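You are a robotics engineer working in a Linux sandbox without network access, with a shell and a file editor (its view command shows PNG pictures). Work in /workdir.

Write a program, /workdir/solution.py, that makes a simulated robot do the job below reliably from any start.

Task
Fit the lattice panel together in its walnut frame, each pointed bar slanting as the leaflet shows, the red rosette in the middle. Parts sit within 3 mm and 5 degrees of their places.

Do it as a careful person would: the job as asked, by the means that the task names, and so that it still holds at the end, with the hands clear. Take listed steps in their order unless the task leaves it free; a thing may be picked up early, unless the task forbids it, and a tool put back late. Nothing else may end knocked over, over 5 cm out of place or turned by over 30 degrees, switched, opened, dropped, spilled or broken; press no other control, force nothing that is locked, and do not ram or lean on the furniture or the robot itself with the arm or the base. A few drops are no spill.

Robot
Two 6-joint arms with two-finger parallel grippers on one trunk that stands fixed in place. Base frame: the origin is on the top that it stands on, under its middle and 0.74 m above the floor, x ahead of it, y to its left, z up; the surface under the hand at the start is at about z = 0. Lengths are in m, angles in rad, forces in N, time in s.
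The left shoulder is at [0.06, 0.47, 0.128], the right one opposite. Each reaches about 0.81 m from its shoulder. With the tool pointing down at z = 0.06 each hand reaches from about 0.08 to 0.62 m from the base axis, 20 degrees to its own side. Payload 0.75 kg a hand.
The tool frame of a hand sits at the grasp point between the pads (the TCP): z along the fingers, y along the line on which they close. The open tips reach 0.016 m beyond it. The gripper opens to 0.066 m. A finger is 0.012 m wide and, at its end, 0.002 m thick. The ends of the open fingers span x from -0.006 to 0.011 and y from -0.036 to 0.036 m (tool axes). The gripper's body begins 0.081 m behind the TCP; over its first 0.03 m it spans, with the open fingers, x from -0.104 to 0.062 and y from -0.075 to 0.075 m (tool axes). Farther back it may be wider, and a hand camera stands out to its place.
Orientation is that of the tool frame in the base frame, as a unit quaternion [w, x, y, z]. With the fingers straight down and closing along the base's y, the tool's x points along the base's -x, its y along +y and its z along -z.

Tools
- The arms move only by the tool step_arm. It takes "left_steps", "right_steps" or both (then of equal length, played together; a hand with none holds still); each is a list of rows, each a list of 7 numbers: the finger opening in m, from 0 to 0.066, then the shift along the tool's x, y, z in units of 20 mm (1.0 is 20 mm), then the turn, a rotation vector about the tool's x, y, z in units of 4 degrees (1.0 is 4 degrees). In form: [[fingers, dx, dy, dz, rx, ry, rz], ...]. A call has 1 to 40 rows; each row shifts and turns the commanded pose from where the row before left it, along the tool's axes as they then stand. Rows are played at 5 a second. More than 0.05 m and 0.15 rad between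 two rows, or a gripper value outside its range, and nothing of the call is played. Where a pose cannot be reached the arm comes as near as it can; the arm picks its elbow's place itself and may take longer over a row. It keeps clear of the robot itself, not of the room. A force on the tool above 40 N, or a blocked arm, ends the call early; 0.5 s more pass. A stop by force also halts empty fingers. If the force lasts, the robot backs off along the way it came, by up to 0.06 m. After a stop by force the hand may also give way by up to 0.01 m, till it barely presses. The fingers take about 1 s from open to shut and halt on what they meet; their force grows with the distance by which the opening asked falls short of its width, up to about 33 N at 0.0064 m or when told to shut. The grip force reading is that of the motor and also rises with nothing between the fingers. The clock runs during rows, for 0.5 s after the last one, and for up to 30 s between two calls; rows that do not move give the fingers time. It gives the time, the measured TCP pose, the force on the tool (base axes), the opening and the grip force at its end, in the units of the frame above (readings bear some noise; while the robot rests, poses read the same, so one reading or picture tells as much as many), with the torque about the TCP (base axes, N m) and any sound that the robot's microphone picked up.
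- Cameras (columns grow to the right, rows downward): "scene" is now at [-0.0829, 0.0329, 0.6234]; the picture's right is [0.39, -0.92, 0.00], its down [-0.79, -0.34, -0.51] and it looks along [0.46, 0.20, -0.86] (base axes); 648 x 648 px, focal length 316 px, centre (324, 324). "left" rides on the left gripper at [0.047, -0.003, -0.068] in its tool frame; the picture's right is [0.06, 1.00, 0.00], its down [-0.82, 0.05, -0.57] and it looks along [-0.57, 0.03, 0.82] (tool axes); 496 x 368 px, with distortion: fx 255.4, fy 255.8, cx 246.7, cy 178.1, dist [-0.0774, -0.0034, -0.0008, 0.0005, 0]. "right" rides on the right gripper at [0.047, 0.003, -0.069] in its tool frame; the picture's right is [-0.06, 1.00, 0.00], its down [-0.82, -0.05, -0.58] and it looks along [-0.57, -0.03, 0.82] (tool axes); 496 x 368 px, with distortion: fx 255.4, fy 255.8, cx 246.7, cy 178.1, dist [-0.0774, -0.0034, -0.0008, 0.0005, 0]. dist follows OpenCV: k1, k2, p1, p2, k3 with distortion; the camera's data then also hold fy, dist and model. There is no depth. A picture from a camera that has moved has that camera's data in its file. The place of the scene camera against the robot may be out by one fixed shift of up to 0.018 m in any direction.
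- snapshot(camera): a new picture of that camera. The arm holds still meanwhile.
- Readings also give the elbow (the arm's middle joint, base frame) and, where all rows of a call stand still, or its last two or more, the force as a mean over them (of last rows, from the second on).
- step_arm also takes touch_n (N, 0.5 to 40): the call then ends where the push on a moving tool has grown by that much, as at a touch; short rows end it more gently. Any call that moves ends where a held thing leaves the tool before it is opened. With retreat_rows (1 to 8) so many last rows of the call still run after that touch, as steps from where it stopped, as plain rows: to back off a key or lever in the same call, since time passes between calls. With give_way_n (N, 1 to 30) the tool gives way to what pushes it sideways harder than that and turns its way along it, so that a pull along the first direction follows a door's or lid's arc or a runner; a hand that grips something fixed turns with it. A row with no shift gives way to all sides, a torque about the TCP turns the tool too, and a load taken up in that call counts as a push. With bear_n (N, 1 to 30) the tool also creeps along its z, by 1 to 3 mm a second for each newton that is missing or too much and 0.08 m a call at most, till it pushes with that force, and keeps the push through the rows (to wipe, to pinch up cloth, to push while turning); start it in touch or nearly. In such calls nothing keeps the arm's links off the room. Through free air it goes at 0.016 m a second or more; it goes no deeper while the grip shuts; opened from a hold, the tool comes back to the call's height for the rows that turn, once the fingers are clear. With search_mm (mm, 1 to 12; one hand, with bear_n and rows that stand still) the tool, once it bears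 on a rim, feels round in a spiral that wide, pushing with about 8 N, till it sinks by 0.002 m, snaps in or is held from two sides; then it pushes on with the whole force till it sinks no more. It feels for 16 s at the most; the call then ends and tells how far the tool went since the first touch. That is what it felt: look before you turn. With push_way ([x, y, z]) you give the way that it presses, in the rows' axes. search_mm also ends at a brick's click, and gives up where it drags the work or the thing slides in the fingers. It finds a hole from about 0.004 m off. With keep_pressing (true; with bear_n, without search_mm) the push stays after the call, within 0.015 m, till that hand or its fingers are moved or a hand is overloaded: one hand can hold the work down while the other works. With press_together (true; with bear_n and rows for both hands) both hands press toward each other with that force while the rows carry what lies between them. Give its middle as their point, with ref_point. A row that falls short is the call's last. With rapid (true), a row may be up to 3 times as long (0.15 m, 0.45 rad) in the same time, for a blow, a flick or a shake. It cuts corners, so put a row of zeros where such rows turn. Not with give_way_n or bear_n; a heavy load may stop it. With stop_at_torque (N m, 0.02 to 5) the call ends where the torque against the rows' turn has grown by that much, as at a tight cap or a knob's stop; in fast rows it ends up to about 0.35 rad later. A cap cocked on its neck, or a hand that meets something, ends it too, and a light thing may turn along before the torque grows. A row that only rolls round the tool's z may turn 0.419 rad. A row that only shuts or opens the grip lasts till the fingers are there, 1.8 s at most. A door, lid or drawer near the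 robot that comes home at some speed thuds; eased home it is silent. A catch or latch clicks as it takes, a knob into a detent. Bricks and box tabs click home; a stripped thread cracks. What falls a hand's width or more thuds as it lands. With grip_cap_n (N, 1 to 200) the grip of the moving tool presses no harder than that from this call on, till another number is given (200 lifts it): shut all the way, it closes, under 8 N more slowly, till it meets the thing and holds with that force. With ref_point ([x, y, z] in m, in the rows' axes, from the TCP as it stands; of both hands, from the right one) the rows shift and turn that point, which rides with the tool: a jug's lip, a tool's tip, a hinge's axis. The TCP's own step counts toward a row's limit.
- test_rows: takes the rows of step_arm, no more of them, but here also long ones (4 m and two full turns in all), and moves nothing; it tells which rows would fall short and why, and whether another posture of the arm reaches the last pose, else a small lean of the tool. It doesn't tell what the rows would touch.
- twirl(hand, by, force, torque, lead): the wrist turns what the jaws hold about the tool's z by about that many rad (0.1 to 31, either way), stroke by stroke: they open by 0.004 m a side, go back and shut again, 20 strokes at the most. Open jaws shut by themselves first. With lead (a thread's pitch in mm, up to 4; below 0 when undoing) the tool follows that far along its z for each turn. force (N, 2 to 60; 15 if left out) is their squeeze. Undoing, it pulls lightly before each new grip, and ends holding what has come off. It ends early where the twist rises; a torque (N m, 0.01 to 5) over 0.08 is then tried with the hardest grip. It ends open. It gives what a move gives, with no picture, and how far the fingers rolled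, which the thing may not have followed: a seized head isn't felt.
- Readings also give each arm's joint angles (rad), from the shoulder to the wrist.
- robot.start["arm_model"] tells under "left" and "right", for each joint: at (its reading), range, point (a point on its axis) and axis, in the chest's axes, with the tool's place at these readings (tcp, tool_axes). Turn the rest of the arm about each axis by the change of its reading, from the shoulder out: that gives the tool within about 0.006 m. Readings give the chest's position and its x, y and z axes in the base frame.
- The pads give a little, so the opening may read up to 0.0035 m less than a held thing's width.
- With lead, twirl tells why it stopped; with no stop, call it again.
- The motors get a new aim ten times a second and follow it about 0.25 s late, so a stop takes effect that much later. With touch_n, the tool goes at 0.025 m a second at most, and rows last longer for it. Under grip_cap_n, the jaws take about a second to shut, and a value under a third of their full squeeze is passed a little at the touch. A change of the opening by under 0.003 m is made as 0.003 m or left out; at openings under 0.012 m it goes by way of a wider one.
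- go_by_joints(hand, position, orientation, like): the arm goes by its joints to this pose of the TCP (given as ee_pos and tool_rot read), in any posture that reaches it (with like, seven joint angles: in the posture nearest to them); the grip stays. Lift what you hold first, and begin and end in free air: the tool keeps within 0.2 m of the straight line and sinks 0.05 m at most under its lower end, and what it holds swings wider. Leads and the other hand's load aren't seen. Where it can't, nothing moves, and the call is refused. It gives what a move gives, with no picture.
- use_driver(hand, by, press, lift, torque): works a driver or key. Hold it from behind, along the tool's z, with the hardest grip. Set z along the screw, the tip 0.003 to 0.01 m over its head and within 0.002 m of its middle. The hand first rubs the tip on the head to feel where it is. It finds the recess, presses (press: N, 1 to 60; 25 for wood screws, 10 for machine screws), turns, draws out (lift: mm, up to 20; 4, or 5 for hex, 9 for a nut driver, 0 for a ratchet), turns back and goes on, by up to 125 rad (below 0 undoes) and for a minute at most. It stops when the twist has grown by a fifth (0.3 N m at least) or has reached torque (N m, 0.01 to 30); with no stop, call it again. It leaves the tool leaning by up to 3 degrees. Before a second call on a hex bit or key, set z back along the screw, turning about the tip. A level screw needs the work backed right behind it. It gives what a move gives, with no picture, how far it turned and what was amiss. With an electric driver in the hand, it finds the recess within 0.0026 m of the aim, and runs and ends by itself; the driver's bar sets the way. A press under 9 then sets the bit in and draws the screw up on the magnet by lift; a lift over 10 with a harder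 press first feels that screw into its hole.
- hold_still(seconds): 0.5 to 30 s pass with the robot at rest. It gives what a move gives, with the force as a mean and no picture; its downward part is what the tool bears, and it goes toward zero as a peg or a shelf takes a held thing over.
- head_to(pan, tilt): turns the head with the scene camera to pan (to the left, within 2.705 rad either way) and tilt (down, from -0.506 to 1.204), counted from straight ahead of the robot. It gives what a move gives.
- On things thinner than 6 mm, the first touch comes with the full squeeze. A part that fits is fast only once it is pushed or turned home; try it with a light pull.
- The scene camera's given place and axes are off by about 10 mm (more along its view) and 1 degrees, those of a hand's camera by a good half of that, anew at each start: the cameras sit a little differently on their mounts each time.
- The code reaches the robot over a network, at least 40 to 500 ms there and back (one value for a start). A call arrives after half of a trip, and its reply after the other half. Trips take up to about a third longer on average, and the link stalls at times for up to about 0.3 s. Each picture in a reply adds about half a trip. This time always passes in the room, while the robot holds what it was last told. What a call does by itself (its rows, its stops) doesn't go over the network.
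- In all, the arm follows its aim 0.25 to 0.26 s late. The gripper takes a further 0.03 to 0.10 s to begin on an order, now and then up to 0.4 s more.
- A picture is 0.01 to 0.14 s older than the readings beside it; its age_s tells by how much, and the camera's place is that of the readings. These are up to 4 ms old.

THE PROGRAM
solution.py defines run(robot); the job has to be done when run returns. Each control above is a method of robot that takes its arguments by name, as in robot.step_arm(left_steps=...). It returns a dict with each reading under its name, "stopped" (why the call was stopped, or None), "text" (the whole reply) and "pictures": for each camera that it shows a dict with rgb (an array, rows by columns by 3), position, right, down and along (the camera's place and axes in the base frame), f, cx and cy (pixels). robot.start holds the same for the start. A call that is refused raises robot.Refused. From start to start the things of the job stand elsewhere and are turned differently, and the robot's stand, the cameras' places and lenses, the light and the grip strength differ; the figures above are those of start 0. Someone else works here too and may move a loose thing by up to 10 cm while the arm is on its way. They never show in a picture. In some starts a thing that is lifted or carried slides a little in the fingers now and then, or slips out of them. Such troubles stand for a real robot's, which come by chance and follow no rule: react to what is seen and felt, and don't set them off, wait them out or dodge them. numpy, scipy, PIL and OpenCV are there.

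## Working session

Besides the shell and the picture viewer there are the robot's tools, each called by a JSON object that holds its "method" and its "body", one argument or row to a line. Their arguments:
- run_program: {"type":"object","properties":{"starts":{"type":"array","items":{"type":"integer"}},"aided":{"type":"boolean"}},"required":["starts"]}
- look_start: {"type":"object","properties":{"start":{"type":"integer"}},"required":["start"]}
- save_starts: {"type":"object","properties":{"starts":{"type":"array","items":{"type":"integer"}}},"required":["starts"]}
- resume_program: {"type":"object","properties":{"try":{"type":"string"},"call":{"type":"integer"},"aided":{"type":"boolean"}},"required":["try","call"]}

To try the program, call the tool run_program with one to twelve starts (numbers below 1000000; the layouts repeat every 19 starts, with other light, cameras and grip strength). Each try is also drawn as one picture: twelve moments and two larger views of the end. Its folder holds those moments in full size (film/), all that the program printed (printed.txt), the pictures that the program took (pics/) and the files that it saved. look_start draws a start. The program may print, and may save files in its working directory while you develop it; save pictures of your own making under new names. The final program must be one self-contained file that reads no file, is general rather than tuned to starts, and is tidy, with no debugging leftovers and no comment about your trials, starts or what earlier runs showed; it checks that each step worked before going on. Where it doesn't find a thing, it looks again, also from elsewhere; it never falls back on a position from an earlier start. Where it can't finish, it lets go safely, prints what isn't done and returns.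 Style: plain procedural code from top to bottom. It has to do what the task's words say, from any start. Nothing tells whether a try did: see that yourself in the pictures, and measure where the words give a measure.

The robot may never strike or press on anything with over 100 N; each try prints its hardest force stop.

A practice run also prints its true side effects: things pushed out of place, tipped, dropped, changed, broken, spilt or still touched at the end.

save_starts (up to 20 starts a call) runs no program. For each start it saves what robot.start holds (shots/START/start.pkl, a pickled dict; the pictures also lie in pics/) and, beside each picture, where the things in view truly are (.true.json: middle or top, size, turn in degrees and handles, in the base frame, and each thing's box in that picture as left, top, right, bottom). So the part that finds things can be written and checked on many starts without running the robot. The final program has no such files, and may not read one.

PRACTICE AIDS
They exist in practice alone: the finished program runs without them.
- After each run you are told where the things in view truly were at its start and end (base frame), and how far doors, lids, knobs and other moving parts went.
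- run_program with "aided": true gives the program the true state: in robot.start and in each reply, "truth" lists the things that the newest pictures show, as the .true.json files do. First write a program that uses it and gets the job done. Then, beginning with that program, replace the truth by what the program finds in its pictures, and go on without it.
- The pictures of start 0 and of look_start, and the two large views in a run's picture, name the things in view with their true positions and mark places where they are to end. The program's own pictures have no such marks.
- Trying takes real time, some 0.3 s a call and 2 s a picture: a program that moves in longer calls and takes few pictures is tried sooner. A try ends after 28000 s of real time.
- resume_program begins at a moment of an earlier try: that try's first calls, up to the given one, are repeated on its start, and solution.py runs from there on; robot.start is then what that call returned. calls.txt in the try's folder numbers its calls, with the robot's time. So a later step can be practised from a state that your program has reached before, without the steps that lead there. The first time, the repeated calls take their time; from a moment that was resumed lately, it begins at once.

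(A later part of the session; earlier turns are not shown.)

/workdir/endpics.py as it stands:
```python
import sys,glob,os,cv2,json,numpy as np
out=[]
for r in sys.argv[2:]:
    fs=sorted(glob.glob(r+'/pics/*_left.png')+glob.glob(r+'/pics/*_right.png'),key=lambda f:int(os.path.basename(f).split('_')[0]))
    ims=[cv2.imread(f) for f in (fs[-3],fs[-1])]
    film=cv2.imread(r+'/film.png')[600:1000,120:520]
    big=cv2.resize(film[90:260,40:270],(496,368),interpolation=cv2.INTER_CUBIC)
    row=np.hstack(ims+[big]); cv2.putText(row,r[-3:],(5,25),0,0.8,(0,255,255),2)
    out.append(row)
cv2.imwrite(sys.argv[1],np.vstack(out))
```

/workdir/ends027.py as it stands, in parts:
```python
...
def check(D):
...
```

```bash
cd /workdir; sed -n 1440,1869p solution.py
```

```text
    best = held_body(arm, arm['held'], sigma)
    fit([view], [best, *others], (5, 3, 2) if sigma is STEADY else (16, 8, 4, 2, 2))
    usual, first = arm['support'] if sigma is STEADY else 0.85, best['support']
    for down, swing_by in SLIDES:
        if best['support'] > (usual - 0.05 if abs(swing_by) < 0.2 else 0.65):
            break
        body = held_body(arm, placed(PAD + [0, 0, down], turn([0, swing_by, 0])) @ placed(-PAD) @ arm['held'], SLID)
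        fit([view], [body, *others], (12, 6, 3, 2))
        needed = first + (0.05 if body['met'] > best['met'] + 1 else 0.15)
        if body['support'] > max(best['support'], needed) and body['met'] > 8:
            best = body
    if best['support'] < 0.45:
        return False
    note_hold(arm, arm['kind'], inv(tool(arm)) @ best['T'], max(best['support'], usual - 0.03 if sigma is STEADY else 0))
    return True


def inspect(job):
    """Looks at the panel from three sides and marks the places in which a part sits. Gives the views that showed it."""
    arm = min(job['arms'].values(), key=lambda arm: abs(arm['points'][1, 1] - job['frame'][1, 3]))
    views, votes = [], np.zeros(len(job['places']))
    for bearing in (-1.4, 0, 1.4):
        view = look(job, arm) if travel(job, arm, viewpoint(job, arm, bearing, 0.11, 0.12, 0), OPEN) else None
        bodies = view and see_panel(job, view)
        if bodies:
            views.append(view)
            votes += [seated(view, bodies, place) for place in job['places']]
    for place, vote in zip(job['places'], votes):
        place['done'] = vote > 0 or (place['done'] and vote == 0)
    return views


def search(job, family, effort):
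    """Looks for parts of this family all over the table and on the panel.
    With more effort it is less choosy and uses the hands' cameras too."""
    views = survey(job, effort > 1)
    for kind in (family, 'flat_' + family):
        for T in parts_in(job, views, kind, 0.52 - 0.06 * effort) if kind in SHAPES else []:
            if on_map(job['clutter'], table_grid(T[:2, 3], 0.016, 0.016)).min() > -0.015:
                add_part(job, kind, T)
    stray = find_fallen(job, inspect(job), family, job['frame'][:2, 3], 0.14)
    if stray:
        add_part(job, stray['kind'], stray['T'])


# ---------------------------------------------------------------- picking up and setting down

# per sort: the least and the greatest opening that is read while it is held
WIDTHS = dict(strip=(0.004, 0.0105), bar=(0.004, 0.0105), rosette=(0.047, 0.058),
              flat_strip=(0.014, 0.0205), flat_bar=(0.014, 0.0205))


def hold_on(job, move):
    """The tool's pose for gripping the move's part where it now lies; None if it is out of reach."""
    cost, ways = picking(job, move['arm'], move['part'])
    T, roll = ways[move['pitch']]
    return T @ grasp(SORT[move['part']['kind']], PITCHES[move['pitch']], roll) if np.isfinite(cost[move['pitch']]) else None


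def holding(arm):
    return arm['opening'] == 0 and WIDTHS[SORT[arm['kind']]][0] < arm['width'] < WIDTHS[SORT[arm['kind']]][1]


def let_go(job, arm, back=0.015):
    """Opens the fingers a little, draws them off the part and lifts the hand."""
    grip(job, arm, min(arm['width'] + (0.008 if arm['kind'] == 'rosette' else 0.013), OPEN), 2)
    arm['load'] = NOTHING
    glide(job, arm, [backed(tool(arm), back)], pace=back / 3)
    glide(job, arm, [raised(tool(arm), 0.035)], OPEN)


def approach(job, move):
    """Brings the open hand over the move's part, by sight. The pose for gripping it, or None."""
    arm, part = move['arm'], move['part']
    wanted = part['kind'] if is_flat(part) else move['place']['kind']
    over = backed(hold_on(job, move), 0.03)
    sides = np.array([0.05, -0.05, 0.03, -0.03, 0] if part['kind'] == 'strip' else [0]) * (-1) ** len(part['tried'])
    stands = np.array([T @ placed([0, y, 0]) for y in sides for T in (backed(over, 0.03), raised(over, 0.03))])
    if not travel(job, arm, stands[(strain(job, arm, stands) + 0.1 * np.arange(len(stands)) ** 2).argmin()], OPEN):
        return None
    if not locate(job, arm, part, 0.04, 0.75 if len(part['tried']) < 2 else 0.95):
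        job['parts'] = [p for p in job['parts'] if p is not part]
        return None
    opening = HOLDS[SORT[wanted]][2]
    for looks in range(5):
        if part['kind'] != wanted:
            part['tried'] = [] if part['kind'] in ('lower', 'upper') else part['tried']
            break
        T = hold_on(job, move)
        if T is None:
            break
        error = gap(tool(arm), backed(T, 0.03))
        if looks and np.linalg.norm(error * [1, 1, 1, 0.1, 0.1, 0.1]) < 0.006:
            return T
        far = np.linalg.norm(error[3:]) > 0.3
        moved = travel(job, arm, backed(T, 0.03), opening) if far else glide(job, arm, [backed(T, 0.03)], opening)
        if not moved or not locate(job, arm, part, 0.012, 0.6):
            break
    return None


def fetch(job, move):
    """Finds the move's part, grips and lifts it. False if it was left where it was."""
    arm, part = move['arm'], move['part']
    part['tried'].append((arm['hand'], move['pitch']))
    T = approach(job, move)
    if T is None:
        return False
    if not glide(job, arm, [backed(T, 0.02), T], pace=0.007) or not (settle(job, arm, T, 0.002, 2) or len(part['tried']) > 1):
        glide(job, arm, [backed(T, 0.04)])
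        return False
    T = tool(arm)
    grip(job, arm, 0.0)
    note_hold(arm, part['kind'], inv(grasp(SORT[part['kind']], PITCHES[move['pitch']])))
    if not holding(arm):
        let_go(job, arm)
        return False
    glide(job, arm, [raised(T, 0.03)], pace=0.008)
    view = look(job, arm)
    if holding(arm) and not see_held(arm, view, FRESH):
        glide(job, arm, [T], pace=0.008)
        let_go(job, arm)
        return False
    job['parts'] = [p for p in job['parts'] if p is not part]
    return True


def set_down(job, arm, place):
    """Stands the held part on the free table, within reach for its way to the place. False if it ended anywhere else."""
    see_held(arm, look(job, arm), STEADY)
    for hold in (inv(arm['held']), grasp(SORT[arm['kind']], 0)):
        cost, spots = handing_on(job, arm, place, arm, hold[None])
        T = spots[0] @ hold if np.isfinite(cost[0]) else None
        if T is not None and holding(arm) and travel(job, arm, raised(T, 0.035)) and holding(arm):
            glide(job, arm, [raised(T, 0.006)], pace=0.008)
            glide(job, arm, [raised(T, -0.003)], pace=0.002)
            if holding(arm):
                add_part(job, arm['kind'], spots[0])
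                let_go(job, arm)
                return True
    if holding(arm):
        P = apply(tool(arm), arm['load'])
        glide(job, arm, [raised(tool(arm), (panel_height(job, P) - P[:, 2]).max() - 0.003)], pace=0.004)
        let_go(job, arm)
    return False


def meeting(job, giver, taker, sides, hold):
    """Where to hold a part that was picked up from its side so that the other hand can take it upright, from one of these sides:
    its pose, and the turn from that to upright. None if the hands can't meet."""
    best = np.inf, None
    across = taker['points'][1] - giver['points'][1]
    spots = np.array([flat(x, y, 0.14, yaw) for x in (0.25, 0.3, 0.35) for y in (0, -0.08, 0.08) for yaw in np.arange(12) * np.pi / 6])
    for side in sides:
        upright = flat(0, 0, 0, np.pi) @ twist([0, 0, 0, side * np.pi / 2, 0, 0])
        poses = spots @ twist([0, 0, 0, side * np.pi / 4, 0, 0])
        taking = poses @ upright @ hold
        facing = (poses @ upright)[:, :3, 2] @ across / np.linalg.norm(across)
        cost = strain(job, giver, poses @ inv(giver['held'])) + strain(job, taker, taking) + strain(job, taker, backed(taking, 0.1))
        cost = np.where(facing > 0.5, cost - 10 * facing, np.inf)
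        if cost.min() < best[0]:
            best = cost.min(), (poses[cost.argmin()], upright)
    return best[1]


def hand_over(job, giver, kind):
    """Passes a part that was picked up from its side to the other hand, which takes it upright. The arm that has it afterwards."""
    taker = next(arm for arm in job['arms'].values() if arm is not giver)
    hold, sides = grasp(SORT[kind], np.radians(23)), (1, -1)
    if SORT[kind] == 'strip':
        view = look(job, giver)
        notches = [[(x, y, 0.004) for x in (-0.034, -0.032, -0.03, 0.03, 0.032, 0.034)] for y in (0.005, -0.005)]
        light = sample(view['rgb'], pixels(view, apply(tool(giver) @ giver['held'], notches))).mean((1, 2))
        sides = (1,) if (light[0] < light[1]) == (kind == 'lower') else (-1,)
    plan = meeting(job, giver, taker, sides, hold)
    if plan is None or not travel(job, giver, plan[0] @ inv(giver['held'])) or not holding(giver):
        return giver
    see_held(giver, look(job, giver), STEADY)
    T = tool(giver) @ giver['held'] @ plan[1]
    if not swing(job, taker, backed(T @ hold, 0.1), HOLDS[SORT[kind]][2]):
        return giver
    for distance in (0.06, 0.03, 0.03):
        glide(job, taker, [backed(T @ hold, distance)])
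        view = look(job, taker)
        guesses = [T @ placed([x, y, 0]) for x in (0, -0.007, 0.007) for y in (0, -0.007, 0.007)]
        body = max((fitted([view], kind, guess, OFFERED, held=True) for guess in guesses), key=merit)
        if body['support'] < 0.5 or not holding(giver):
            break
        T = body['T']
    else:
        if glide(job, taker, [backed(T @ hold, 0.02), T @ hold], pace=0.007) and settle(job, taker, T @ hold, 0.002, 2):
            grip(job, taker, 0.0)
            note_hold(taker, kind, inv(hold))
            if holding(taker):
                let_go(job, giver, 0.08)
                see_held(taker, look(job, taker), FRESH)
                return taker
            let_go(job, taker, 0.08)
            return giver
    glide(job, taker, [backed(tool(taker), 0.08)])
    return giver


# ---------------------------------------------------------------- fitting

# per sort: how far the leading foot is drawn back for entering
BACK = dict(strip=0.002, bar=0.003, rosette=0.003)
# per sort: the tilt that keeps the leading foot in while the trailing one still feels for its place
LAST_TILT = dict(strip=0.035, bar=0.08, rosette=0.06)


def feet(job, arm, seat):
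    """How far the leading and the trailing foot of the held part lie from where they belong, in the seat's axes."""
    length, half = FEET[SORT[arm['kind']]]
    points = np.array([[length, 0, -half], [-length, 0, -half]])
    return apply(inv(job['seen'] @ seat) @ tool(arm) @ arm['held'], points) - points


def watch(job, arm, seat):
    """Looks at the held part and the panel. Gives how far the part's feet are off, or None if either isn't seen."""
    if not holding(arm):
        return None
    view = look(job, arm)
    bodies = see_panel(job, view, [held_body(arm, arm['held'], STEADY)])
    if not see_held(arm, view, STEADY, fixed(bodies or [])) or bodies is None:
        return None
    return feet(job, arm, seat)


def pose_for(job, arm, seat, *lean):
    """The tool's pose that holds the part leaning so against its seat."""
    return job['seen'] @ seat @ leaning(SORT[arm['kind']], *lean) @ inv(arm['held'])


def feel(job, arm, seat, leans, pace=0.002):
    """Takes the held part through these poses against its seat and looks where its feet got to."""
    moved = glide(job, arm, [pose_for(job, arm, seat, *lean) for lean in leans], pace=pace)
    return watch(job, arm, seat) if moved else None


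def sweep(n, cycles):
    """Shares of a way, each with a swing to and fro that dies down at the end."""
    t = np.arange(1, n + 1) / n
    return zip(t, np.sin(2 * np.pi * cycles * t) * np.minimum(1, 3 * (1 - t)))


def lead_in(job, arm, seat):
    """Lowers the tilted part until its leading foot is in. Where its feet then are, or None."""
    sort = SORT[arm['kind']]
    back, tilt = BACK[sort], HOLDS[sort][3]
    for _ in range(4):
        off = feel(job, arm, seat, [(back, 0, -0.006, tilt, 0)], 0.008)
        if off is None:
            return None
        if (np.abs(off[0] - [-back, 0, 0.024]) < [0.0015, 0.0015, 0.0035]).all():
            break
    if sort == 'strip':
        leans = [(back, 0.0017 * w, 0.003 + 0.006 * t, tilt + 0.03 * t, 0) for t, w in sweep(24, 2)]
        off = feel(job, arm, seat, [(back, 0, 0.002, tilt, 0)] + leans)
    else:
        off = feel(job, arm, seat, [(back, 0, 0.009, tilt, 0)])
    if off is not None and off[0, 2] > 0.0128:
        off = feel(job, arm, seat, [(back + 0.001, 0.0022 * w, 0.008 + 0.003 * t, tilt + 0.03, 0) for t, w in sweep(20, 2)])
    return off if off is not None and off[0, 2] < 0.0135 else None


def trail_in(job, arm, seat, off, width, push):
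    """Pushes the leading foot home and lowers the trailing one, which feels from side to side. Where the feet then are, or None."""
    sort = SORT[arm['kind']]
    length, tilt = 2 * FEET[sort][0], LAST_TILT[sort]
    sink = np.clip(0.018 - off[0, 2], 0.007, 0.009)
    poised = np.arcsin((sink + 0.003) / length)
    for extra in (0, 0.0015):
        off = feel(job, arm, seat, [(sink * poised - 0.0022 - extra, 0, sink, poised, 0)], 0.0015)
        if off is None or off[0, 2] > 0.0145:
            return None
        if off[0, 0] > -0.0004 - sink * poised:
            break
    side = np.clip(off[0, 1], -0.0005, 0.0005)
    leans = []
    for t, w in sweep(30, 2.5):
        lowered = min(1.4 * t, 1)
        deep, steep = sink + (0.012 - sink) * t, poised + (tilt - poised) * lowered
        leans.append((deep * steep - push, side, deep, steep, width * w / length))
    return feel(job, arm, seat, leans + [(0.016 * tilt - push / 2, side, 0.016, tilt, 0)])


def ease_in(job, arm, seat, off):
    """Frees a wedged bar: draws its leading foot up and works it down nearly level. Where the feet then are, or None."""
    deep, side = 0.02 - off[1, 2], np.clip(off[:, 1].mean(), -0.0005, 0.0005)
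    leans = [(-0.001, side, deep + 0.009 * t, 0.025 * (1 - t), 0.02 * w) for t, w in sweep(24, 3)]
    return feel(job, arm, seat, [(0, side, deep, 0.025, 0)] + leans)


def push_down(job, arm, seat, sink):
    """Levels the part and sinks it, where it now lies between the walls."""
    middle = np.clip(feet(job, arm, seat).mean(0), -0.0005, 0.0005)
    return glide(job, arm, [pose_for(job, arm, seat, -middle[0], middle[1], sink, 0, 0)], pace=0.002)


def enter(job, arm, seat):
    """One go at putting the held part in, its leading foot first. True if both feet are in."""
    off = lead_in(job, arm, seat)
    for width, push in ((0.0017, 0.002), (0.0025, 0.003), (0.0032, 0.004)):
        if off is None or off[0, 2] > 0.0145:
            return False
        off = trail_in(job, arm, seat, off, width, push)
        if off is not None and arm['kind'] == 'bar' and 0.0125 < off[1, 2] < 0.0172:
            off = ease_in(job, arm, seat, off)
        if off is not None and off[:, 2].max() < 0.0148:
            off = watch(job, arm, seat) if push_down(job, arm, seat, 0.015) else None
            if off is not None and off[:, 2].max() < 0.0125:
                return True
    return False


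def bring_back(job, arm, seat):
    """The frame creeps as parts are pushed home; draws it back by the part that is now in it."""
    drift = job['frame'][:2, 3] - job['home']
    if np.linalg.norm(drift) > 0.015:
        before = tool(arm)
        glide(job, arm, [placed([*(-drift * 0.012 / np.linalg.norm(drift)), 0]) @ before], pace=0.002)
        job['seen'] = placed([*gap(before, tool(arm))[:2], 0]) @ job['seen']
        watch(job, arm, seat)


def press_home(job, arm, seat):
    """Pushes a part that is in at both ends down to the floor, harder if need be. False if it is seen to stay high."""
    bring_back(job, arm, seat)
    bottom = 0.0025 if arm['kind'] == 'rosette' else 0
    for extra in (0.0015, 0.005, 0.009):
        off = watch(job, arm, seat) if push_down(job, arm, seat, 0.018 - bottom + extra) else None
        high = 0 if off is None else off[:, 2].max() - bottom
        if not 0.003 < high < 0.0065:
            break
    return high < 0.0065


def insert(job, arm, place):
    """Fits the held part into its place, lets go of it and checks that it sits there. If it won't go in, the hand keeps it."""
    sort = SORT[arm['kind']]
    job['seen'], blind, failures = job['frame'], 0, np.zeros(4)
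    for attempt in range(6):
        cost, seats = entering(job, arm, place, inv(arm['held'])[None])
        way = (cost[:, 0] + 2.5 * failures[:len(seats)]).argmin()
        seat = seats[way]
        above = pose_for(job, arm, seat, BACK[sort], 0, -0.022, HOLDS[sort][3], 0)
        far = np.linalg.norm(gap(tool(arm), above) * [1, 1, 0, 0.06, 0.06, 0.06]) > 0.02
        if not np.isfinite(cost.min()) or not holding(arm) or (far and not travel(job, arm, above)):
            return
        if watch(job, arm, seat) is None:
            blind += 1
            if blind > 2 or not holding(arm):
                return
            survey(job)
            see_held(arm, look(job, arm), STEADY)
            continue
        if np.abs(feet(job, arm, seat)[:, :2]).max() < 0.015:
            if enter(job, arm, seat) and (press_home(job, arm, seat) or attempt > 2):
                break
            failures[way] += 1
        glide(job, arm, [raised(tool(arm), max(0.04 - feet(job, arm, seat)[:, 2].min(), 0))], pace=0.005)
    else:
        return
    let_go(job, arm)
    view = look(job, arm)
    place['done'] = True
    bodies = see_panel(job, view)
    place['done'] = bodies is not None and seated(view, bodies, place) > 0


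# ---------------------------------------------------------------- the job

def bring(job, move):
    """Takes a part one step on: into its place, or to where it can be gripped better. False if it went astray or wouldn't go in."""
    arm, place, jammed = move['arm'], move['place'], False
    if not fetch(job, move):
        return True
    if holding(arm) and is_flat(arm):
        arm = hand_over(job, arm, place['kind'])
    elif holding(arm) and move['direct']:
        insert(job, arm, place)
        jammed = holding(arm)
    place['jams'] += jammed
    safe = place['done'] or (holding(arm) and set_down(job, arm, place))
    arm['load'] = NOTHING
    return safe and not jammed


def assemble(job):
    """Fills the places in the leaflet's order, with a look at the whole panel after each kind of part."""
    effort = 0
    for _ in range(70):
        empty = [place for place in job['places'] if not place['done']]
        if not empty or max(place['jams'] for place in empty) > 3:
            return
        kind = empty[0]['kind']
        places = [place for place in empty if place['kind'] == kind]
        move = next_move(job, places)
        if move is None:
            if effort > 3:
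                return
            search(job, SORT[kind], effort)
            effort += 1
        elif not bring(job, move):
            search(job, SORT[kind], 0)
        elif move['place']['done']:
            effort = 0
            if len(places) == 1:
                inspect(job)


def run(robot):
    job = dict(robot=robot, arms={hand: make_arm(robot.start, hand) for hand in ('left', 'right')}, fixes=[np.eye(4)] * len(PANS),
               easels=find_easels([classified(undistorted(robot.start['pictures']['scene']))]), places=[], parts=[])
    views = get_bearings(job)
    slants = read_leaflet(job, views) if views else None
    if views is None:
        print('Not done: the walnut frame was not found for certain, so no part was fitted.')
    elif slants is None:
        print('Not done: the leaflet could not be read, so no part was fitted.')
    else:
        job['places'] = list_places(slants)
        take_stock(job, views)
        assemble(job)
        names = dict(lower='lower strip', upper='upper strip', rosette='rosette', bar='pointed bar')
        missing = [names[place['kind']] for place in job['places'] if not place['done']]
        print('Not done; still not in place: %s.' % ', '.join(missing) if missing else 'The panel is complete.')
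    for arm in job['arms'].values():
        park(job, arm)
```

{"method": "run_program", "body": {
  "starts": [456,457,458,459,460,461,462,463,464,465,466,467]
}}

```text
start 456: the program ran to its end; ended at 810 s after 509 calls; force stops 0; side effects: none; picture: runs/028_start456/film.png
truly, at the start (base frame, m): walnut lattice frame middle [0.337, 0.203, 0.011], turned 101.0 degrees; notched maple strip middle [0.216, 0.636, 0.009], turned -163.0 degrees; notched maple strip middle [0.366, 0.378, 0.009], turned 13.0 degrees; notched maple strip middle [0.545, 0.456, 0.009], turned 14.0 degrees; notched maple strip middle [0.314, 0.429, 0.009], turned 2.0 degrees; pointed oak bar middle [0.141, -0.193, 0.009], turned 133.0 degrees; pointed oak bar middle [0.151, 0.085, 0.009], turned -89.0 degrees; pointed oak bar middle [0.199, -0.065, 0.009], turned 5.0 degrees; pointed oak bar middle [0.328, -0.265, 0.009], turned 171.0 degrees; pointed oak bar middle [0.143, 0.194, 0.009], turned -141.0 degrees; pointed oak bar middle [0.331, 0.003, 0.009], turned 83.0 degrees; pointed oak bar middle [0.441, -0.239, 0.009], turned -169.0 degrees; pointed oak bar middle [0.452, -0.001, 0.009], turned -28.0 degrees; red rosette middle [0.223, 0.516, 0.013], turned -49.0 degrees; checkered strip middle [0.306, -0.43, 0.009], turned 90.0 degrees; checkered strip middle [0.3, -0.488, 0.009], turned -90.0 degrees
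truly, at the end (base frame, m): 
The panel is complete.

start 457: the program ran to its end; ended at 852 s after 515 calls; force stops 0; side effects: none; picture: runs/028_start457/film.png
truly, at the start (base frame, m): walnut lattice frame middle [0.305, 0.176, 0.011], turned -86.0 degrees; notched maple strip middle [0.346, 0.312, 0.009], turned 0.0 degrees; notched maple strip middle [0.271, 0.4, 0.009], turned -13.0 degrees; notched maple strip middle [0.401, 0.349, 0.009], turned -3.0 degrees; notched maple strip middle [0.391, 0.469, 0.009], turned -2.0 degrees; pointed oak bar middle [0.513, 0.012, 0.009], turned -19.0 degrees; pointed oak bar middle [0.372, -0.025, 0.009], turned 142.0 degrees; pointed oak bar middle [0.216, -0.263, 0.009], turned 4.0 degrees; pointed oak bar middle [0.434, -0.177, 0.009], turned -173.0 degrees; pointed oak bar middle [0.376, -0.255, 0.009], turned 157.0 degrees; pointed oak bar middle [0.281, -0.194, 0.009], turned 17.0 degrees; pointed oak bar middle [0.213, 0.013, 0.009], turned 10.0 degrees; pointed oak bar middle [0.312, -0.012, 0.009], turned 98.0 degrees; red rosette middle [0.411, 0.53, 0.013], turned -147.0 degrees; leaflet middle [0.62, 0.269, 0.133], turned -91.0 degrees; red caul middle [0.305, -0.315, 0.015], turned -90.0 degrees
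truly, at the end (base frame, m): walnut lattice frame middle [0.318, 0.178, 0.011], turned -88.0 degrees; notched maple strip middle [0.35, 0.179, 0.015], turned -88.0 degrees; notched maple strip middle [0.319, 0.145, 0.015], turned -178.0 degrees; notched maple strip middle [0.286, 0.176, 0.015], turned -88.0 degrees; notched maple strip middle [0.317, 0.209, 0.015], turned -178.0 degrees; pointed oak bar middle [0.252, 0.239, 0.015], turned -133.0 degrees; pointed oak bar middle [0.315, 0.242, 0.015], turned 47.0 degrees; pointed oak bar middle [0.254, 0.174, 0.015], turned 137.0 degrees; pointed oak bar middle [0.257, 0.111, 0.015], turned -43.0 degrees; pointed oak bar middle [0.385, 0.116, 0.015], turned -133.0 degrees; pointed oak bar middle [0.321, 0.114, 0.015], turned 47.0 degrees; pointed oak bar middle [0.379, 0.244, 0.015], turned -43.0 degrees; pointed oak bar middle [0.382, 0.18, 0.015], turned 137.0 degrees; red rosette middle [0.318, 0.177, 0.019], turned 60.0 degrees; checkered strip middle [0.3, -0.488, 0.009], turned -90.0 degrees; checkered strip middle [0.306, -0.43, 0.009], turned 90.0 degrees
The panel is complete.

start 458: the program ran to its end; ended at 798 s after 515 calls; force stops 0; side effects: none; picture: runs/028_start458/film.png
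truly, at the start (base frame, m): walnut lattice frame middle [0.353, -0.079, 0.011], turned -177.0 degrees; notched maple strip middle [0.217, 0.156, 0.009], turned 8.0 degrees; notched maple strip middle [0.321, 0.221, 0.009], turned 0.0 degrees; notched maple strip middle [0.254, 0.089, 0.009], turned -173.0 degrees; notched maple strip middle [0.349, 0.268, 0.009], turned -13.0 degrees; pointed oak bar middle [0.176, -0.127, 0.009], turned 14.0 degrees; pointed oak bar middle [0.128, -0.045, 0.009], turned -166.0 degrees; pointed oak bar middle [0.462, -0.453, 0.009], turned 124.0 degrees; pointed oak bar middle [0.254, -0.248, 0.009], turned 34.0 degrees; pointed oak bar middle [0.422, -0.27, 0.009], turned 41.0 degrees; pointed oak bar middle [0.042, -0.26, 0.009], turned 54.0 degrees; pointed oak bar middle [0.293, -0.335, 0.009], turned 24.0 degrees; pointed oak bar middle [0.539, -0.336, 0.009], turned 158.0 degrees; red rosette middle [0.194, 0.357, 0.013], turned -176.0 degrees; leaflet middle [0.592, 0.08, 0.133], turned -91.0 degrees; red caul middle [0.305, -0.515, 0.015], turned -90.0 degrees
truly, at the end (base frame, m): walnut lattice frame middle [0.347, -0.078, 0.011], turned -177.0 degrees; notched maple strip middle [0.314, -0.08, 0.015], turned 93.0 degrees; notched maple strip middle [0.348, -0.11, 0.015], turned 3.0 degrees; notched maple strip middle [0.379, -0.077, 0.015], turned -87.0 degrees; notched maple strip middle [0.345, -0.047, 0.015], turned 3.0 degrees; pointed oak bar middle [0.282, -0.082, 0.015], turned 138.0 degrees; pointed oak bar middle [0.407, -0.012, 0.015], turned -41.0 degrees; pointed oak bar middle [0.411, -0.075, 0.015], turned 138.0 degrees; pointed oak bar middle [0.414, -0.138, 0.015], turned 48.0 degrees; pointed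 oak bar middle [0.279, -0.017, 0.015], turned 48.0 degrees; pointed oak bar middle [0.35, -0.142, 0.015], turned 48.0 degrees; pointed oak bar middle [0.343, -0.014, 0.015], turned 48.0 degrees; pointed oak bar middle [0.286, -0.146, 0.015], turned 138.0 degrees; red rosette middle [0.347, -0.078, 0.019], turned -60.0 degrees; red caul middle [0.305, -0.515, 0.015], turned -90.0 degrees; checkered strip middle [0.305, -0.572, 0.009], turned -90.0 degrees
The panel is complete.

start 459: the program ran to its end; ended at 723 s after 482 calls; force stops 0; side effects: none; picture: runs/028_start459/film.png
truly, at the start (base frame, m): walnut lattice frame middle [0.347, -0.002, 0.011], turned -94.0 degrees; notched maple strip middle [0.359, 0.209, 0.009], turned 0.0 degrees; notched maple strip middle [0.355, 0.245, 0.009], turned 7.0 degrees; notched maple strip middle [0.138, 0.027, 0.009], turned -79.0 degrees; notched maple strip middle [0.35, 0.162, 0.009], turned -13.0 degrees; pointed oak bar middle [0.26, -0.198, 0.009], turned -47.0 degrees; pointed oak bar middle [0.052, -0.233, 0.009], turned -47.0 degrees; pointed oak bar middle [0.461, -0.362, 0.009], turned -174.0 degrees; pointed oak bar middle [0.354, -0.303, 0.009], turned -127.0 degrees; pointed oak bar middle [0.257, -0.294, 0.009], turned -119.0 degrees; pointed oak bar middle [0.349, -0.205, 0.009], turned 64.0 degrees; pointed oak bar middle [0.444, -0.247, 0.009], turned 123.0 degrees; pointed oak bar middle [0.21, -0.413, 0.009], turned 30.0 degrees; red rosette middle [0.341, 0.403, 0.013], turned -39.0 degrees; red caul middle [0.305, -0.465, 0.015], turned -90.0 degrees; leaflet middle [0.606, -0.063, 0.133], turned -93.0 degrees
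truly, at the end (base frame, m): walnut lattice frame middle [0.344, 0.002, 0.011], turned -94.0 degrees; notched maple strip middle [0.313, 0.004, 0.015], turned 86.0 degrees; notched maple strip middle [0.347, 0.033, 0.015], turned -4.0 degrees; notched maple strip middle [0.376, -0.001, 0.015], turned -94.0 degrees; notched maple strip middle [0.342, -0.031, 0.015], turned -4.0 degrees; pointed oak bar middle [0.281, 0.006, 0.015], turned -49.0 degrees; pointed oak bar middle [0.409, -0.004, 0.015], turned -49.0 degrees; pointed oak bar middle [0.404, -0.067, 0.015], turned -139.0 degrees; pointed oak bar middle [0.286, 0.07, 0.015], turned -139.0 degrees; pointed oak bar middle [0.34, -0.062, 0.015], turned -139.0 degrees; pointed oak bar middle [0.413, 0.06, 0.015], turned 131.0 degrees; pointed oak bar middle [0.349, 0.066, 0.015], turned -139.0 degrees; pointed oak bar middle [0.276, -0.058, 0.015], turned 131.0 degrees; red rosette middle [0.345, 0.001, 0.019], turned -89.0 degrees; red caul middle [0.305, -0.465, 0.015], turned -90.0 degrees; checkered strip middle [0.305, -0.522, 0.009], turned -90.0 degrees
The panel is complete.

start 460: the program ran to its end; ended at 876 s after 488 calls; force stops 0; side effects: none; picture: runs/028_start460/film.png
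truly, at the start (base frame, m): walnut lattice frame middle [0.362, 0.126, 0.011], turned -88.0 degrees; notched maple strip middle [0.163, 0.23, 0.009], turned -92.0 degrees; notched maple strip middle [0.371, 0.344, 0.009], turned 5.0 degrees; notched maple strip middle [0.292, 0.261, 0.009], turned 3.0 degrees; notched maple strip middle [0.343, 0.394, 0.009], turned -5.0 degrees; pointed oak bar middle [0.278, -0.116, 0.009], turned 104.0 degrees; pointed oak bar middle [0.138, -0.246, 0.009], turned -156.0 degrees; pointed oak bar middle [0.43, -0.053, 0.009], turned -10.0 degrees; pointed oak bar middle [0.141, 0.078, 0.009], turned -38.0 degrees; pointed oak bar middle [0.134, -0.074, 0.009], turned 89.0 degrees; pointed oak bar middle [0.268, -0.246, 0.009], turned 75.0 degrees; pointed oak bar middle [0.329, -0.236, 0.009], turned -100.0 degrees; pointed oak bar middle [0.411, -0.168, 0.009], turned -146.0 degrees; red rosette middle [0.216, 0.486, 0.013], turned -171.0 degrees; red caul middle [0.305, -0.365, 0.015], turned -90.0 degrees; checkered strip middle [0.305, -0.422, 0.009], turned -90.0 degrees
truly, at the end (base frame, m): 
The panel is complete.

start 461: the program ran to its end; ended at 738 s after 498 calls; force stops 0; side effects: none; picture: runs/028_start461/film.png
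truly, at the start (base frame, m): walnut lattice frame middle [0.207, 0.037, 0.011], turned 171.0 degrees; notched maple strip middle [0.291, 0.215, 0.009], turned 173.0 degrees; notched maple strip middle [0.348, 0.307, 0.009], turned 7.0 degrees; notched maple strip middle [0.3, 0.258, 0.009], turned 2.0 degrees; notched maple strip middle [0.384, 0.357, 0.009], turned 3.0 degrees; pointed oak bar middle [0.399, 0.131, 0.009], turned 60.0 degrees; pointed oak bar middle [0.368, -0.098, 0.009], turned -67.0 degrees; pointed oak bar middle [0.504, -0.263, 0.009], turned -47.0 degrees; pointed oak bar middle [0.315, -0.231, 0.009], turned 103.0 degrees; pointed oak bar middle [0.188, -0.17, 0.009], turned 75.0 degrees; pointed oak bar middle [0.451, 0.007, 0.009], turned 61.0 degrees; pointed oak bar middle [0.407, -0.193, 0.009], turned -156.0 degrees; pointed oak bar middle [0.211, -0.346, 0.009], turned -147.0 degrees; red rosette middle [0.301, 0.455, 0.013], turned -151.0 degrees; leaflet middle [0.608, 0.027, 0.133], turned -87.0 degrees; red caul middle [0.305, -0.415, 0.015], turned -90.0 degrees
truly, at the end (base frame, m): walnut lattice frame middle [0.219, 0.039, 0.011], turned 168.0 degrees; notched maple strip middle [0.188, 0.045, 0.015], turned 78.0 degrees; notched maple strip middle [0.212, 0.007, 0.015], turned 168.0 degrees; notched maple strip middle [0.25, 0.032, 0.015], turned -102.0 degrees; notched maple strip middle [0.225, 0.07, 0.015], turned 168.0 degrees; pointed oak bar middle [0.294, 0.088, 0.015], turned 124.0 degrees; pointed oak bar middle [0.169, 0.113, 0.015], turned -147.0 degrees; pointed oak bar middle [0.143, -0.011, 0.015], turned -56.0 degrees; pointed oak bar middle [0.156, 0.051, 0.015], turned 123.0 degrees; pointed oak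 bar middle [0.282, 0.025, 0.015], turned 124.0 degrees; pointed oak bar middle [0.232, 0.101, 0.015], turned -147.0 degrees; pointed oak bar middle [0.269, -0.037, 0.015], turned -147.0 degrees; pointed oak bar middle [0.206, -0.024, 0.015], turned -147.0 degrees; red rosette middle [0.219, 0.039, 0.019], turned 108.0 degrees; red caul middle [0.305, -0.415, 0.015], turned -90.0 degrees; checkered strip middle [0.305, -0.472, 0.009], turned -90.0 degrees
The panel is complete.

start 462: the program ran to its end; ended at 928 s after 524 calls; force stops 0; side effects: none; picture: runs/028_start462/film.png
truly, at the start (base frame, m): walnut lattice frame middle [0.366, 0.077, 0.011], turned -92.0 degrees; notched maple strip middle [0.305, 0.227, 0.009], turned 1.0 degrees; notched maple strip middle [0.323, 0.305, 0.009], turned 5.0 degrees; notched maple strip middle [0.352, 0.269, 0.009], turned 0.0 degrees; notched maple strip middle [0.322, 0.37, 0.009], turned -8.0 degrees; pointed oak bar middle [0.334, -0.337, 0.009], turned -52.0 degrees; pointed oak bar middle [0.109, -0.142, 0.009], turned -66.0 degrees; pointed oak bar middle [0.283, -0.247, 0.009], turned -6.0 degrees; pointed oak bar middle [0.263, -0.09, 0.009], turned -46.0 degrees; pointed oak bar middle [0.368, -0.094, 0.009], turned 140.0 degrees; pointed oak bar middle [0.151, 0.001, 0.009], turned 47.0 degrees; pointed oak bar middle [0.411, -0.213, 0.009], turned 178.0 degrees; pointed oak bar middle [0.169, -0.328, 0.009], turned 9.0 degrees; red rosette middle [0.242, 0.454, 0.013], turned 83.0 degrees; red caul middle [0.305, -0.415, 0.015], turned -90.0 degrees; leaflet middle [0.606, 0.04, 0.133], turned -91.0 degrees
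truly, at the end (base frame, m): walnut lattice frame middle [0.37, 0.073, 0.011], turned -93.0 degrees; notched maple strip middle [0.403, 0.071, 0.015], turned -93.0 degrees; notched maple strip middle [0.369, 0.04, 0.015], turned -3.0 degrees; notched maple strip middle [0.339, 0.074, 0.015], turned -93.0 degrees; notched maple strip middle [0.372, 0.105, 0.015], turned -3.0 degrees; pointed oak bar middle [0.307, 0.075, 0.015], turned -48.0 degrees; pointed oak bar middle [0.431, 0.005, 0.015], turned -138.0 degrees; pointed oak bar middle [0.367, 0.009, 0.015], turned 42.0 degrees; pointed oak bar middle [0.434, 0.069, 0.015], turned -48.0 degrees; pointed oak bar middle [0.438, 0.133, 0.015], turned 132.0 degrees; pointed oak bar middle [0.374, 0.137, 0.015], turned -138.0 degrees; pointed oak bar middle [0.31, 0.14, 0.015], turned -138.0 degrees; pointed oak bar middle [0.303, 0.012, 0.015], turned -48.0 degrees; red rosette middle [0.371, 0.073, 0.019], turned -111.0 degrees; red caul middle [0.305, -0.415, 0.015], turned -90.0 degrees; checkered strip middle [0.305, -0.472, 0.009], turned -90.0 degrees
The panel is complete.

start 463: the program ran to its end; ended at 875 s after 465 calls; force stops 0; side effects: none; picture: runs/028_start463/film.png
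truly, at the start (base frame, m): walnut lattice frame middle [0.358, 0.07, 0.011], turned -96.0 degrees; notched maple strip middle [0.364, 0.214, 0.009], turned 179.0 degrees; notched maple strip middle [0.335, 0.295, 0.009], turned 0.0 degrees; notched maple strip middle [0.35, 0.247, 0.009], turned 0.0 degrees; notched maple strip middle [0.293, 0.361, 0.009], turned 5.0 degrees; pointed oak bar middle [0.284, -0.154, 0.009], turned 4.0 degrees; pointed oak bar middle [0.385, -0.281, 0.009], turned -53.0 degrees; pointed oak bar middle [0.213, -0.282, 0.009], turned -138.0 degrees; pointed oak bar middle [0.151, -0.043, 0.009], turned -163.0 degrees; pointed oak bar middle [0.308, -0.071, 0.009], turned -178.0 degrees; pointed oak bar middle [0.44, -0.125, 0.009], turned 124.0 degrees; pointed oak bar middle [0.425, -0.362, 0.009], turned -34.0 degrees; pointed oak bar middle [0.372, -0.214, 0.009], turned -7.0 degrees; red rosette middle [0.24, 0.427, 0.013], turned 81.0 degrees; red caul middle [0.305, -0.415, 0.015], turned -90.0 degrees; leaflet middle [0.6, 0.013, 0.133], turned -93.0 degrees
truly, at the end (base frame, m): walnut lattice frame middle [0.357, 0.073, 0.011], turned -96.0 degrees; notched maple strip middle [0.389, 0.07, 0.015], turned 84.0 degrees; notched maple strip middle [0.354, 0.041, 0.015], turned -6.0 degrees; notched maple strip middle [0.325, 0.076, 0.015], turned -96.0 degrees; notched maple strip middle [0.36, 0.105, 0.015], turned -6.0 degrees; pointed oak bar middle [0.351, 0.009, 0.015], turned -141.0 degrees; pointed oak bar middle [0.3, 0.143, 0.015], turned -140.0 degrees; pointed oak bar middle [0.415, 0.003, 0.015], turned -141.0 degrees; pointed oak bar middle [0.421, 0.066, 0.015], turned -50.0 degrees; pointed oak bar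 middle [0.427, 0.13, 0.015], turned 130.0 degrees; pointed oak bar middle [0.364, 0.137, 0.015], turned -141.0 degrees; pointed oak bar middle [0.293, 0.079, 0.015], turned 129.0 degrees; pointed oak bar middle [0.287, 0.015, 0.015], turned 129.0 degrees; red rosette middle [0.357, 0.072, 0.019], turned -60.0 degrees; red caul middle [0.305, -0.415, 0.015], turned -90.0 degrees; checkered strip middle [0.305, -0.472, 0.009], turned -90.0 degrees
The panel is complete.

start 464: the program ran to its end; ended at 698 s after 456 calls; force stops 0; side effects: none; picture: runs/028_start464/film.png
truly, at the start (base frame, m): walnut lattice frame middle [0.346, 0.061, 0.011], turned -87.0 degrees; notched maple strip middle [0.307, 0.235, 0.009], turned 16.0 degrees; notched maple strip middle [0.332, 0.303, 0.009], turned 8.0 degrees; notched maple strip middle [0.436, 0.396, 0.009], turned -172.0 degrees; notched maple strip middle [0.33, 0.345, 0.009], turned 0.0 degrees; pointed oak bar middle [0.248, -0.08, 0.009], turned -176.0 degrees; pointed oak bar middle [0.268, -0.244, 0.009], turned -162.0 degrees; pointed oak bar middle [0.128, -0.296, 0.009], turned -16.0 degrees; pointed oak bar middle [0.462, -0.121, 0.009], turned 96.0 degrees; pointed oak bar middle [0.378, -0.326, 0.009], turned 49.0 degrees; pointed oak bar middle [0.121, -0.165, 0.009], turned 170.0 degrees; pointed oak bar middle [0.177, 0.142, 0.009], turned -61.0 degrees; pointed oak bar middle [0.416, -0.224, 0.009], turned 161.0 degrees; red rosette middle [0.374, 0.473, 0.013], turned 112.0 degrees; leaflet middle [0.61, 0.021, 0.133], turned -94.0 degrees; red caul middle [0.305, -0.415, 0.015], turned -90.0 degrees
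truly, at the end (base frame, m): walnut lattice frame middle [0.352, 0.066, 0.011], turned -88.0 degrees; notched maple strip middle [0.32, 0.064, 0.015], turned 92.0 degrees; notched maple strip middle [0.351, 0.098, 0.015], turned -178.0 degrees; notched maple strip middle [0.384, 0.066, 0.015], turned 92.0 degrees; notched maple strip middle [0.353, 0.033, 0.015], turned 2.0 degrees; pointed oak bar middle [0.416, 0.068, 0.015], turned 137.0 degrees; pointed oak bar middle [0.286, 0.127, 0.015], turned -132.0 degrees; pointed oak bar middle [0.35, 0.129, 0.015], turned -133.0 degrees; pointed oak bar middle [0.419, 0.004, 0.015], turned -133.0 degrees; pointed oak bar middle [0.29, -0.001, 0.015], turned 137.0 degrees; pointed oak bar middle [0.288, 0.063, 0.015], turned 137.0 degrees; pointed oak bar middle [0.414, 0.132, 0.015], turned -43.0 degrees; pointed oak bar middle [0.354, 0.002, 0.015], turned 47.0 degrees; red rosette middle [0.353, 0.064, 0.019], turned -44.0 degrees; red caul middle [0.305, -0.415, 0.015], turned -90.0 degrees; checkered strip middle [0.305, -0.472, 0.009], turned -90.0 degrees
The panel is complete.

start 465: the program ran to its end; ended at 814 s after 511 calls; force stops 0; side effects: none; picture: runs/028_start465/film.png
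truly, at the start (base frame, m): walnut lattice frame middle [0.208, -0.06, 0.011], turned -180.0 degrees; notched maple strip middle [0.414, 0.034, 0.009], turned -137.0 degrees; notched maple strip middle [0.312, 0.207, 0.009], turned 0.0 degrees; notched maple strip middle [0.424, 0.16, 0.009], turned 5.0 degrees; notched maple strip middle [0.284, 0.253, 0.009], turned -3.0 degrees; pointed oak bar middle [0.432, -0.396, 0.009], turned -88.0 degrees; pointed oak bar middle [0.483, -0.282, 0.009], turned -64.0 degrees; pointed oak bar middle [0.4, -0.104, 0.009], turned -22.0 degrees; pointed oak bar middle [0.244, -0.338, 0.009], turned -34.0 degrees; pointed oak bar middle [0.11, -0.242, 0.009], turned -8.0 degrees; pointed oak bar middle [0.218, -0.439, 0.009], turned -175.0 degrees; pointed oak bar middle [0.369, -0.415, 0.009], turned 8.0 degrees; pointed oak bar middle [0.345, -0.226, 0.009], turned -97.0 degrees; red rosette middle [0.385, 0.33, 0.013], turned -33.0 degrees; red caul middle [0.305, -0.515, 0.015], turned -90.0 degrees; checkered strip middle [0.305, -0.572, 0.009], turned -90.0 degrees
truly, at the end (base frame, m): 
The panel is complete.

start 466: the program ran to its end; ended at 752 s after 472 calls; force stops 0; side effects: none; picture: runs/028_start466/film.png
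truly, at the start (base frame, m): walnut lattice frame middle [0.374, 0.041, 0.011], turned -87.0 degrees; notched maple strip middle [0.263, 0.207, 0.009], turned -167.0 degrees; notched maple strip middle [0.298, 0.291, 0.009], turned -1.0 degrees; notched maple strip middle [0.334, 0.257, 0.009], turned -1.0 degrees; notched maple strip middle [0.334, 0.382, 0.009], turned -34.0 degrees; pointed oak bar middle [0.122, -0.113, 0.009], turned 59.0 degrees; pointed oak bar middle [0.29, -0.097, 0.009], turned 2.0 degrees; pointed oak bar middle [0.242, -0.262, 0.009], turned -122.0 degrees; pointed oak bar middle [0.541, -0.258, 0.009], turned 81.0 degrees; pointed oak bar middle [0.159, 0.067, 0.009], turned 128.0 degrees; pointed oak bar middle [0.303, -0.33, 0.009], turned 179.0 degrees; pointed oak bar middle [0.325, -0.179, 0.009], turned -116.0 degrees; pointed oak bar middle [0.395, -0.176, 0.009], turned -117.0 degrees; red rosette middle [0.512, 0.447, 0.013], turned -178.0 degrees; leaflet middle [0.603, 0.06, 0.133], turned -90.0 degrees; red caul middle [0.305, -0.415, 0.015], turned -90.0 degrees
truly, at the end (base frame, m): 
The panel is complete.

start 467: the program ran to its end; ended at 863 s after 532 calls; force stops 0; side effects: none; picture: runs/028_start467/film.png
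truly, at the start (base frame, m): walnut lattice frame middle [0.33, 0.15, 0.011], turned -90.0 degrees; notched maple strip middle [0.29, 0.345, 0.009], turned -17.0 degrees; notched maple strip middle [0.36, 0.416, 0.009], turned 1.0 degrees; notched maple strip middle [0.206, 0.291, 0.009], turned -180.0 degrees; notched maple strip middle [0.305, 0.467, 0.009], turned 15.0 degrees; pointed oak bar middle [0.23, -0.113, 0.009], turned 87.0 degrees; pointed oak bar middle [0.301, -0.035, 0.009], turned 2.0 degrees; pointed oak bar middle [0.349, -0.109, 0.009], turned 117.0 degrees; pointed oak bar middle [0.077, -0.109, 0.009], turned -128.0 degrees; pointed oak bar middle [0.155, -0.272, 0.009], turned 119.0 degrees; pointed oak bar middle [0.136, 0.141, 0.009], turned -39.0 degrees; pointed oak bar middle [0.318, -0.238, 0.009], turned -106.0 degrees; pointed oak bar middle [0.499, -0.019, 0.009], turned 93.0 degrees; red rosette middle [0.345, 0.581, 0.013], turned 110.0 degrees; red caul middle [0.305, -0.315, 0.015], turned -90.0 degrees; leaflet middle [0.573, 0.272, 0.133], turned -89.0 degrees
truly, at the end (base frame, m): walnut lattice frame middle [0.364, 0.099, 0.011], turned -93.0 degrees; notched maple strip middle [0.332, 0.1, 0.015], turned -93.0 degrees; notched maple strip middle [0.363, 0.067, 0.015], turned -3.0 degrees; notched maple strip middle [0.396, 0.097, 0.015], turned -93.0 degrees; notched maple strip middle [0.366, 0.13, 0.015], turned -3.0 degrees; pointed oak bar middle [0.428, 0.095, 0.015], turned 133.0 degrees; pointed oak bar middle [0.431, 0.159, 0.015], turned -47.0 degrees; pointed oak bar middle [0.367, 0.163, 0.015], turned -137.0 degrees; pointed oak bar middle [0.297, 0.038, 0.015], turned 133.0 degrees; pointed oak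 bar middle [0.361, 0.035, 0.015], turned -138.0 degrees; pointed oak bar middle [0.3, 0.101, 0.015], turned -47.0 degrees; pointed oak bar middle [0.425, 0.032, 0.015], turned -138.0 degrees; pointed oak bar middle [0.303, 0.165, 0.015], turned 42.0 degrees; red rosette middle [0.365, 0.099, 0.019], turned -49.0 degrees; checkered strip middle [0.3, -0.488, 0.009], turned -90.0 degrees; checkered strip middle [0.306, -0.43, 0.009], turned 90.0 degrees
The panel is complete.
```

```bash
cd /workdir; cat > ends028.py <<'E'
from ends027 import check
z=.015
D={
457:([.318,.178,-88],[(.35,.179,z,-88),(.319,.145,z,-178),(.286,.176,z,-88),(.317,.209,z,-178)],[(.252,.239,z,-133),(.315,.242,z,47),(.254,.174,z,137),(.257,.111,z,-43),(.385,.116,z,-133),(.321,.114,z,47),(.379,.244,z,-43),(.382,.18,z,137)],(.318,.177)),
458:([.347,-.078,-177],[(.314,-.08,z,93),(.348,-.11,z,3),(.379,-.077,z,-87),(.345,-.047,z,3)],[(.282,-.082,z,138),(.407,-.012,z,-41),(.411,-.075,z,138),(.414,-.138,z,48),(.279,-.017,z,48),(.35,-.142,z,48),(.343,-.014,z,48),(.286,-.146,z,138)],(.347,-.078)),
459:([.344,.002,-94],[(.313,.004,z,86),(.347,.033,z,-4),(.376,-.001,z,-94),(.342,-.031,z,-4)],[(.281,.006,z,-49),(.409,-.004,z,-49),(.404,-.067,z,-139),(.286,.07,z,-139),(.34,-.062,z,-139),(.413,.06,z,131),(.349,.066,z,-139),(.276,-.058,z,131)],(.345,.001)),
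461:([.219,.039,168],[(.188,.045,z,78),(.212,.007,z,168),(.25,.032,z,-102),(.225,.07,z,168)],[(.294,.088,z,124),(.169,.113,z,-147),(.143,-.011,z,-56),(.156,.051,z,123),(.282,.025,z,124),(.232,.101,z,-147),(.269,-.037,z,-147),(.206,-.024,z,-147)],(.219,.039)),
462:([.37,.073,-93],[(.403,.071,z,-93),(.369,.04,z,-3),(.339,.074,z,-93),(.372,.105,z,-3)],[(.307,.075,z,-48),(.431,.005,z,-138),(.367,.009,z,42),(.434,.069,z,-48),(.438,.133,z,132),(.374,.137,z,-138),(.31,.14,z,-138),(.303,.012,z,-48)],(.371,.073)),
463:([.357,.073,-96],[(.389,.07,z,84),(.354,.041,z,-6),(.325,.076,z,-96),(.36,.105,z,-6)],[(.351,.009,z,-141),(.3,.143,z,-140),(.415,.003,z,-141),(.421,.066,z,-50),(.427,.13,z,130),(.364,.137,z,-141),(.293,.079,z,129),(.287,.015,z,129)],(.357,.072)),
464:([.352,.066,-88],[(.32,.064,z,92),(.351,.098,z,-178),(.384,.066,z,92),(.353,.033,z,2)],[(.416,.068,z,137),(.286,.127,z,-132),(.35,.129,z,-133),(.419,.004,z,-133),(.29,-.001,z,137),(.288,.063,z,137),(.414,.132,z,-43),(.354,.002,z,47)],(.353,.064)),
467:([.364,.099,-93],[(.332,.1,z,-93),(.363,.067,z,-3),(.396,.097,z,-93),(.366,.13,z,-3)],[(.428,.095,z,133),(.431,.159,z,-47),(.367,.163,z,-137),(.297,.038,z,133),(.361,.035,z,-138),(.3,.101,z,-47),(.425,.032,z,-138),(.303,.165,z,42)],(.365,.099)),
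}
check(D)
E
python3 ends028.py; for r in runs/028_*; do echo $r head_to at: $(grep head_to $r/calls.txt | awk '{printf "%d ", $2}'); done; python3 endpics.py v/end028.png runs/028_start456 runs/028_start460 runs/028_start465 runs/028_start466
```

```text
457 worst xy 1.8 mm, turn 0 deg //\ \.\ \//
458 worst xy 1.4 mm, turn 1 deg //\ \.\ \//
459 worst xy 1.9 mm, turn 0 deg //\ \.\ \//
461 worst xy 2.0 mm, turn 1 deg //\ \.\ \//
462 worst xy 1.6 mm, turn 0 deg //\ \.\ \//
463 worst xy 1.1 mm, turn 1 deg //\ \.\ \//
464 worst xy 2.2 mm, turn 1 deg //\ \.\ \//
467 worst xy 1.4 mm, turn 1 deg //\ \.\ \//
runs/028_start456 head_to at: 6 7 9 73 75 77 309 311 313
runs/028_start457 head_to at: 9 10 12 79 81 83 671 673 675
runs/028_start458 head_to at: 8 10 11 76 77 79
runs/028_start459 head_to at: 8 10 11 77 78 80
runs/028_start460 head_to at: 9 11 13 88 91 93
runs/028_start461 head_to at: 8 10 12 74 76 78
runs/028_start462 head_to at: 8 11 13 85 88 90 350 352 354 401 403 405
runs/028_start463 head_to at: 8 11 14 91 93 96
runs/028_start464 head_to at: 8 10 11 75 77 79
runs/028_start465 head_to at: 8 11 12 84 86 88
runs/028_start466 head_to at: 8 10 12 80 82 84
runs/028_start467 head_to at: 8 10 12 81 82 84 152 154 156
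```

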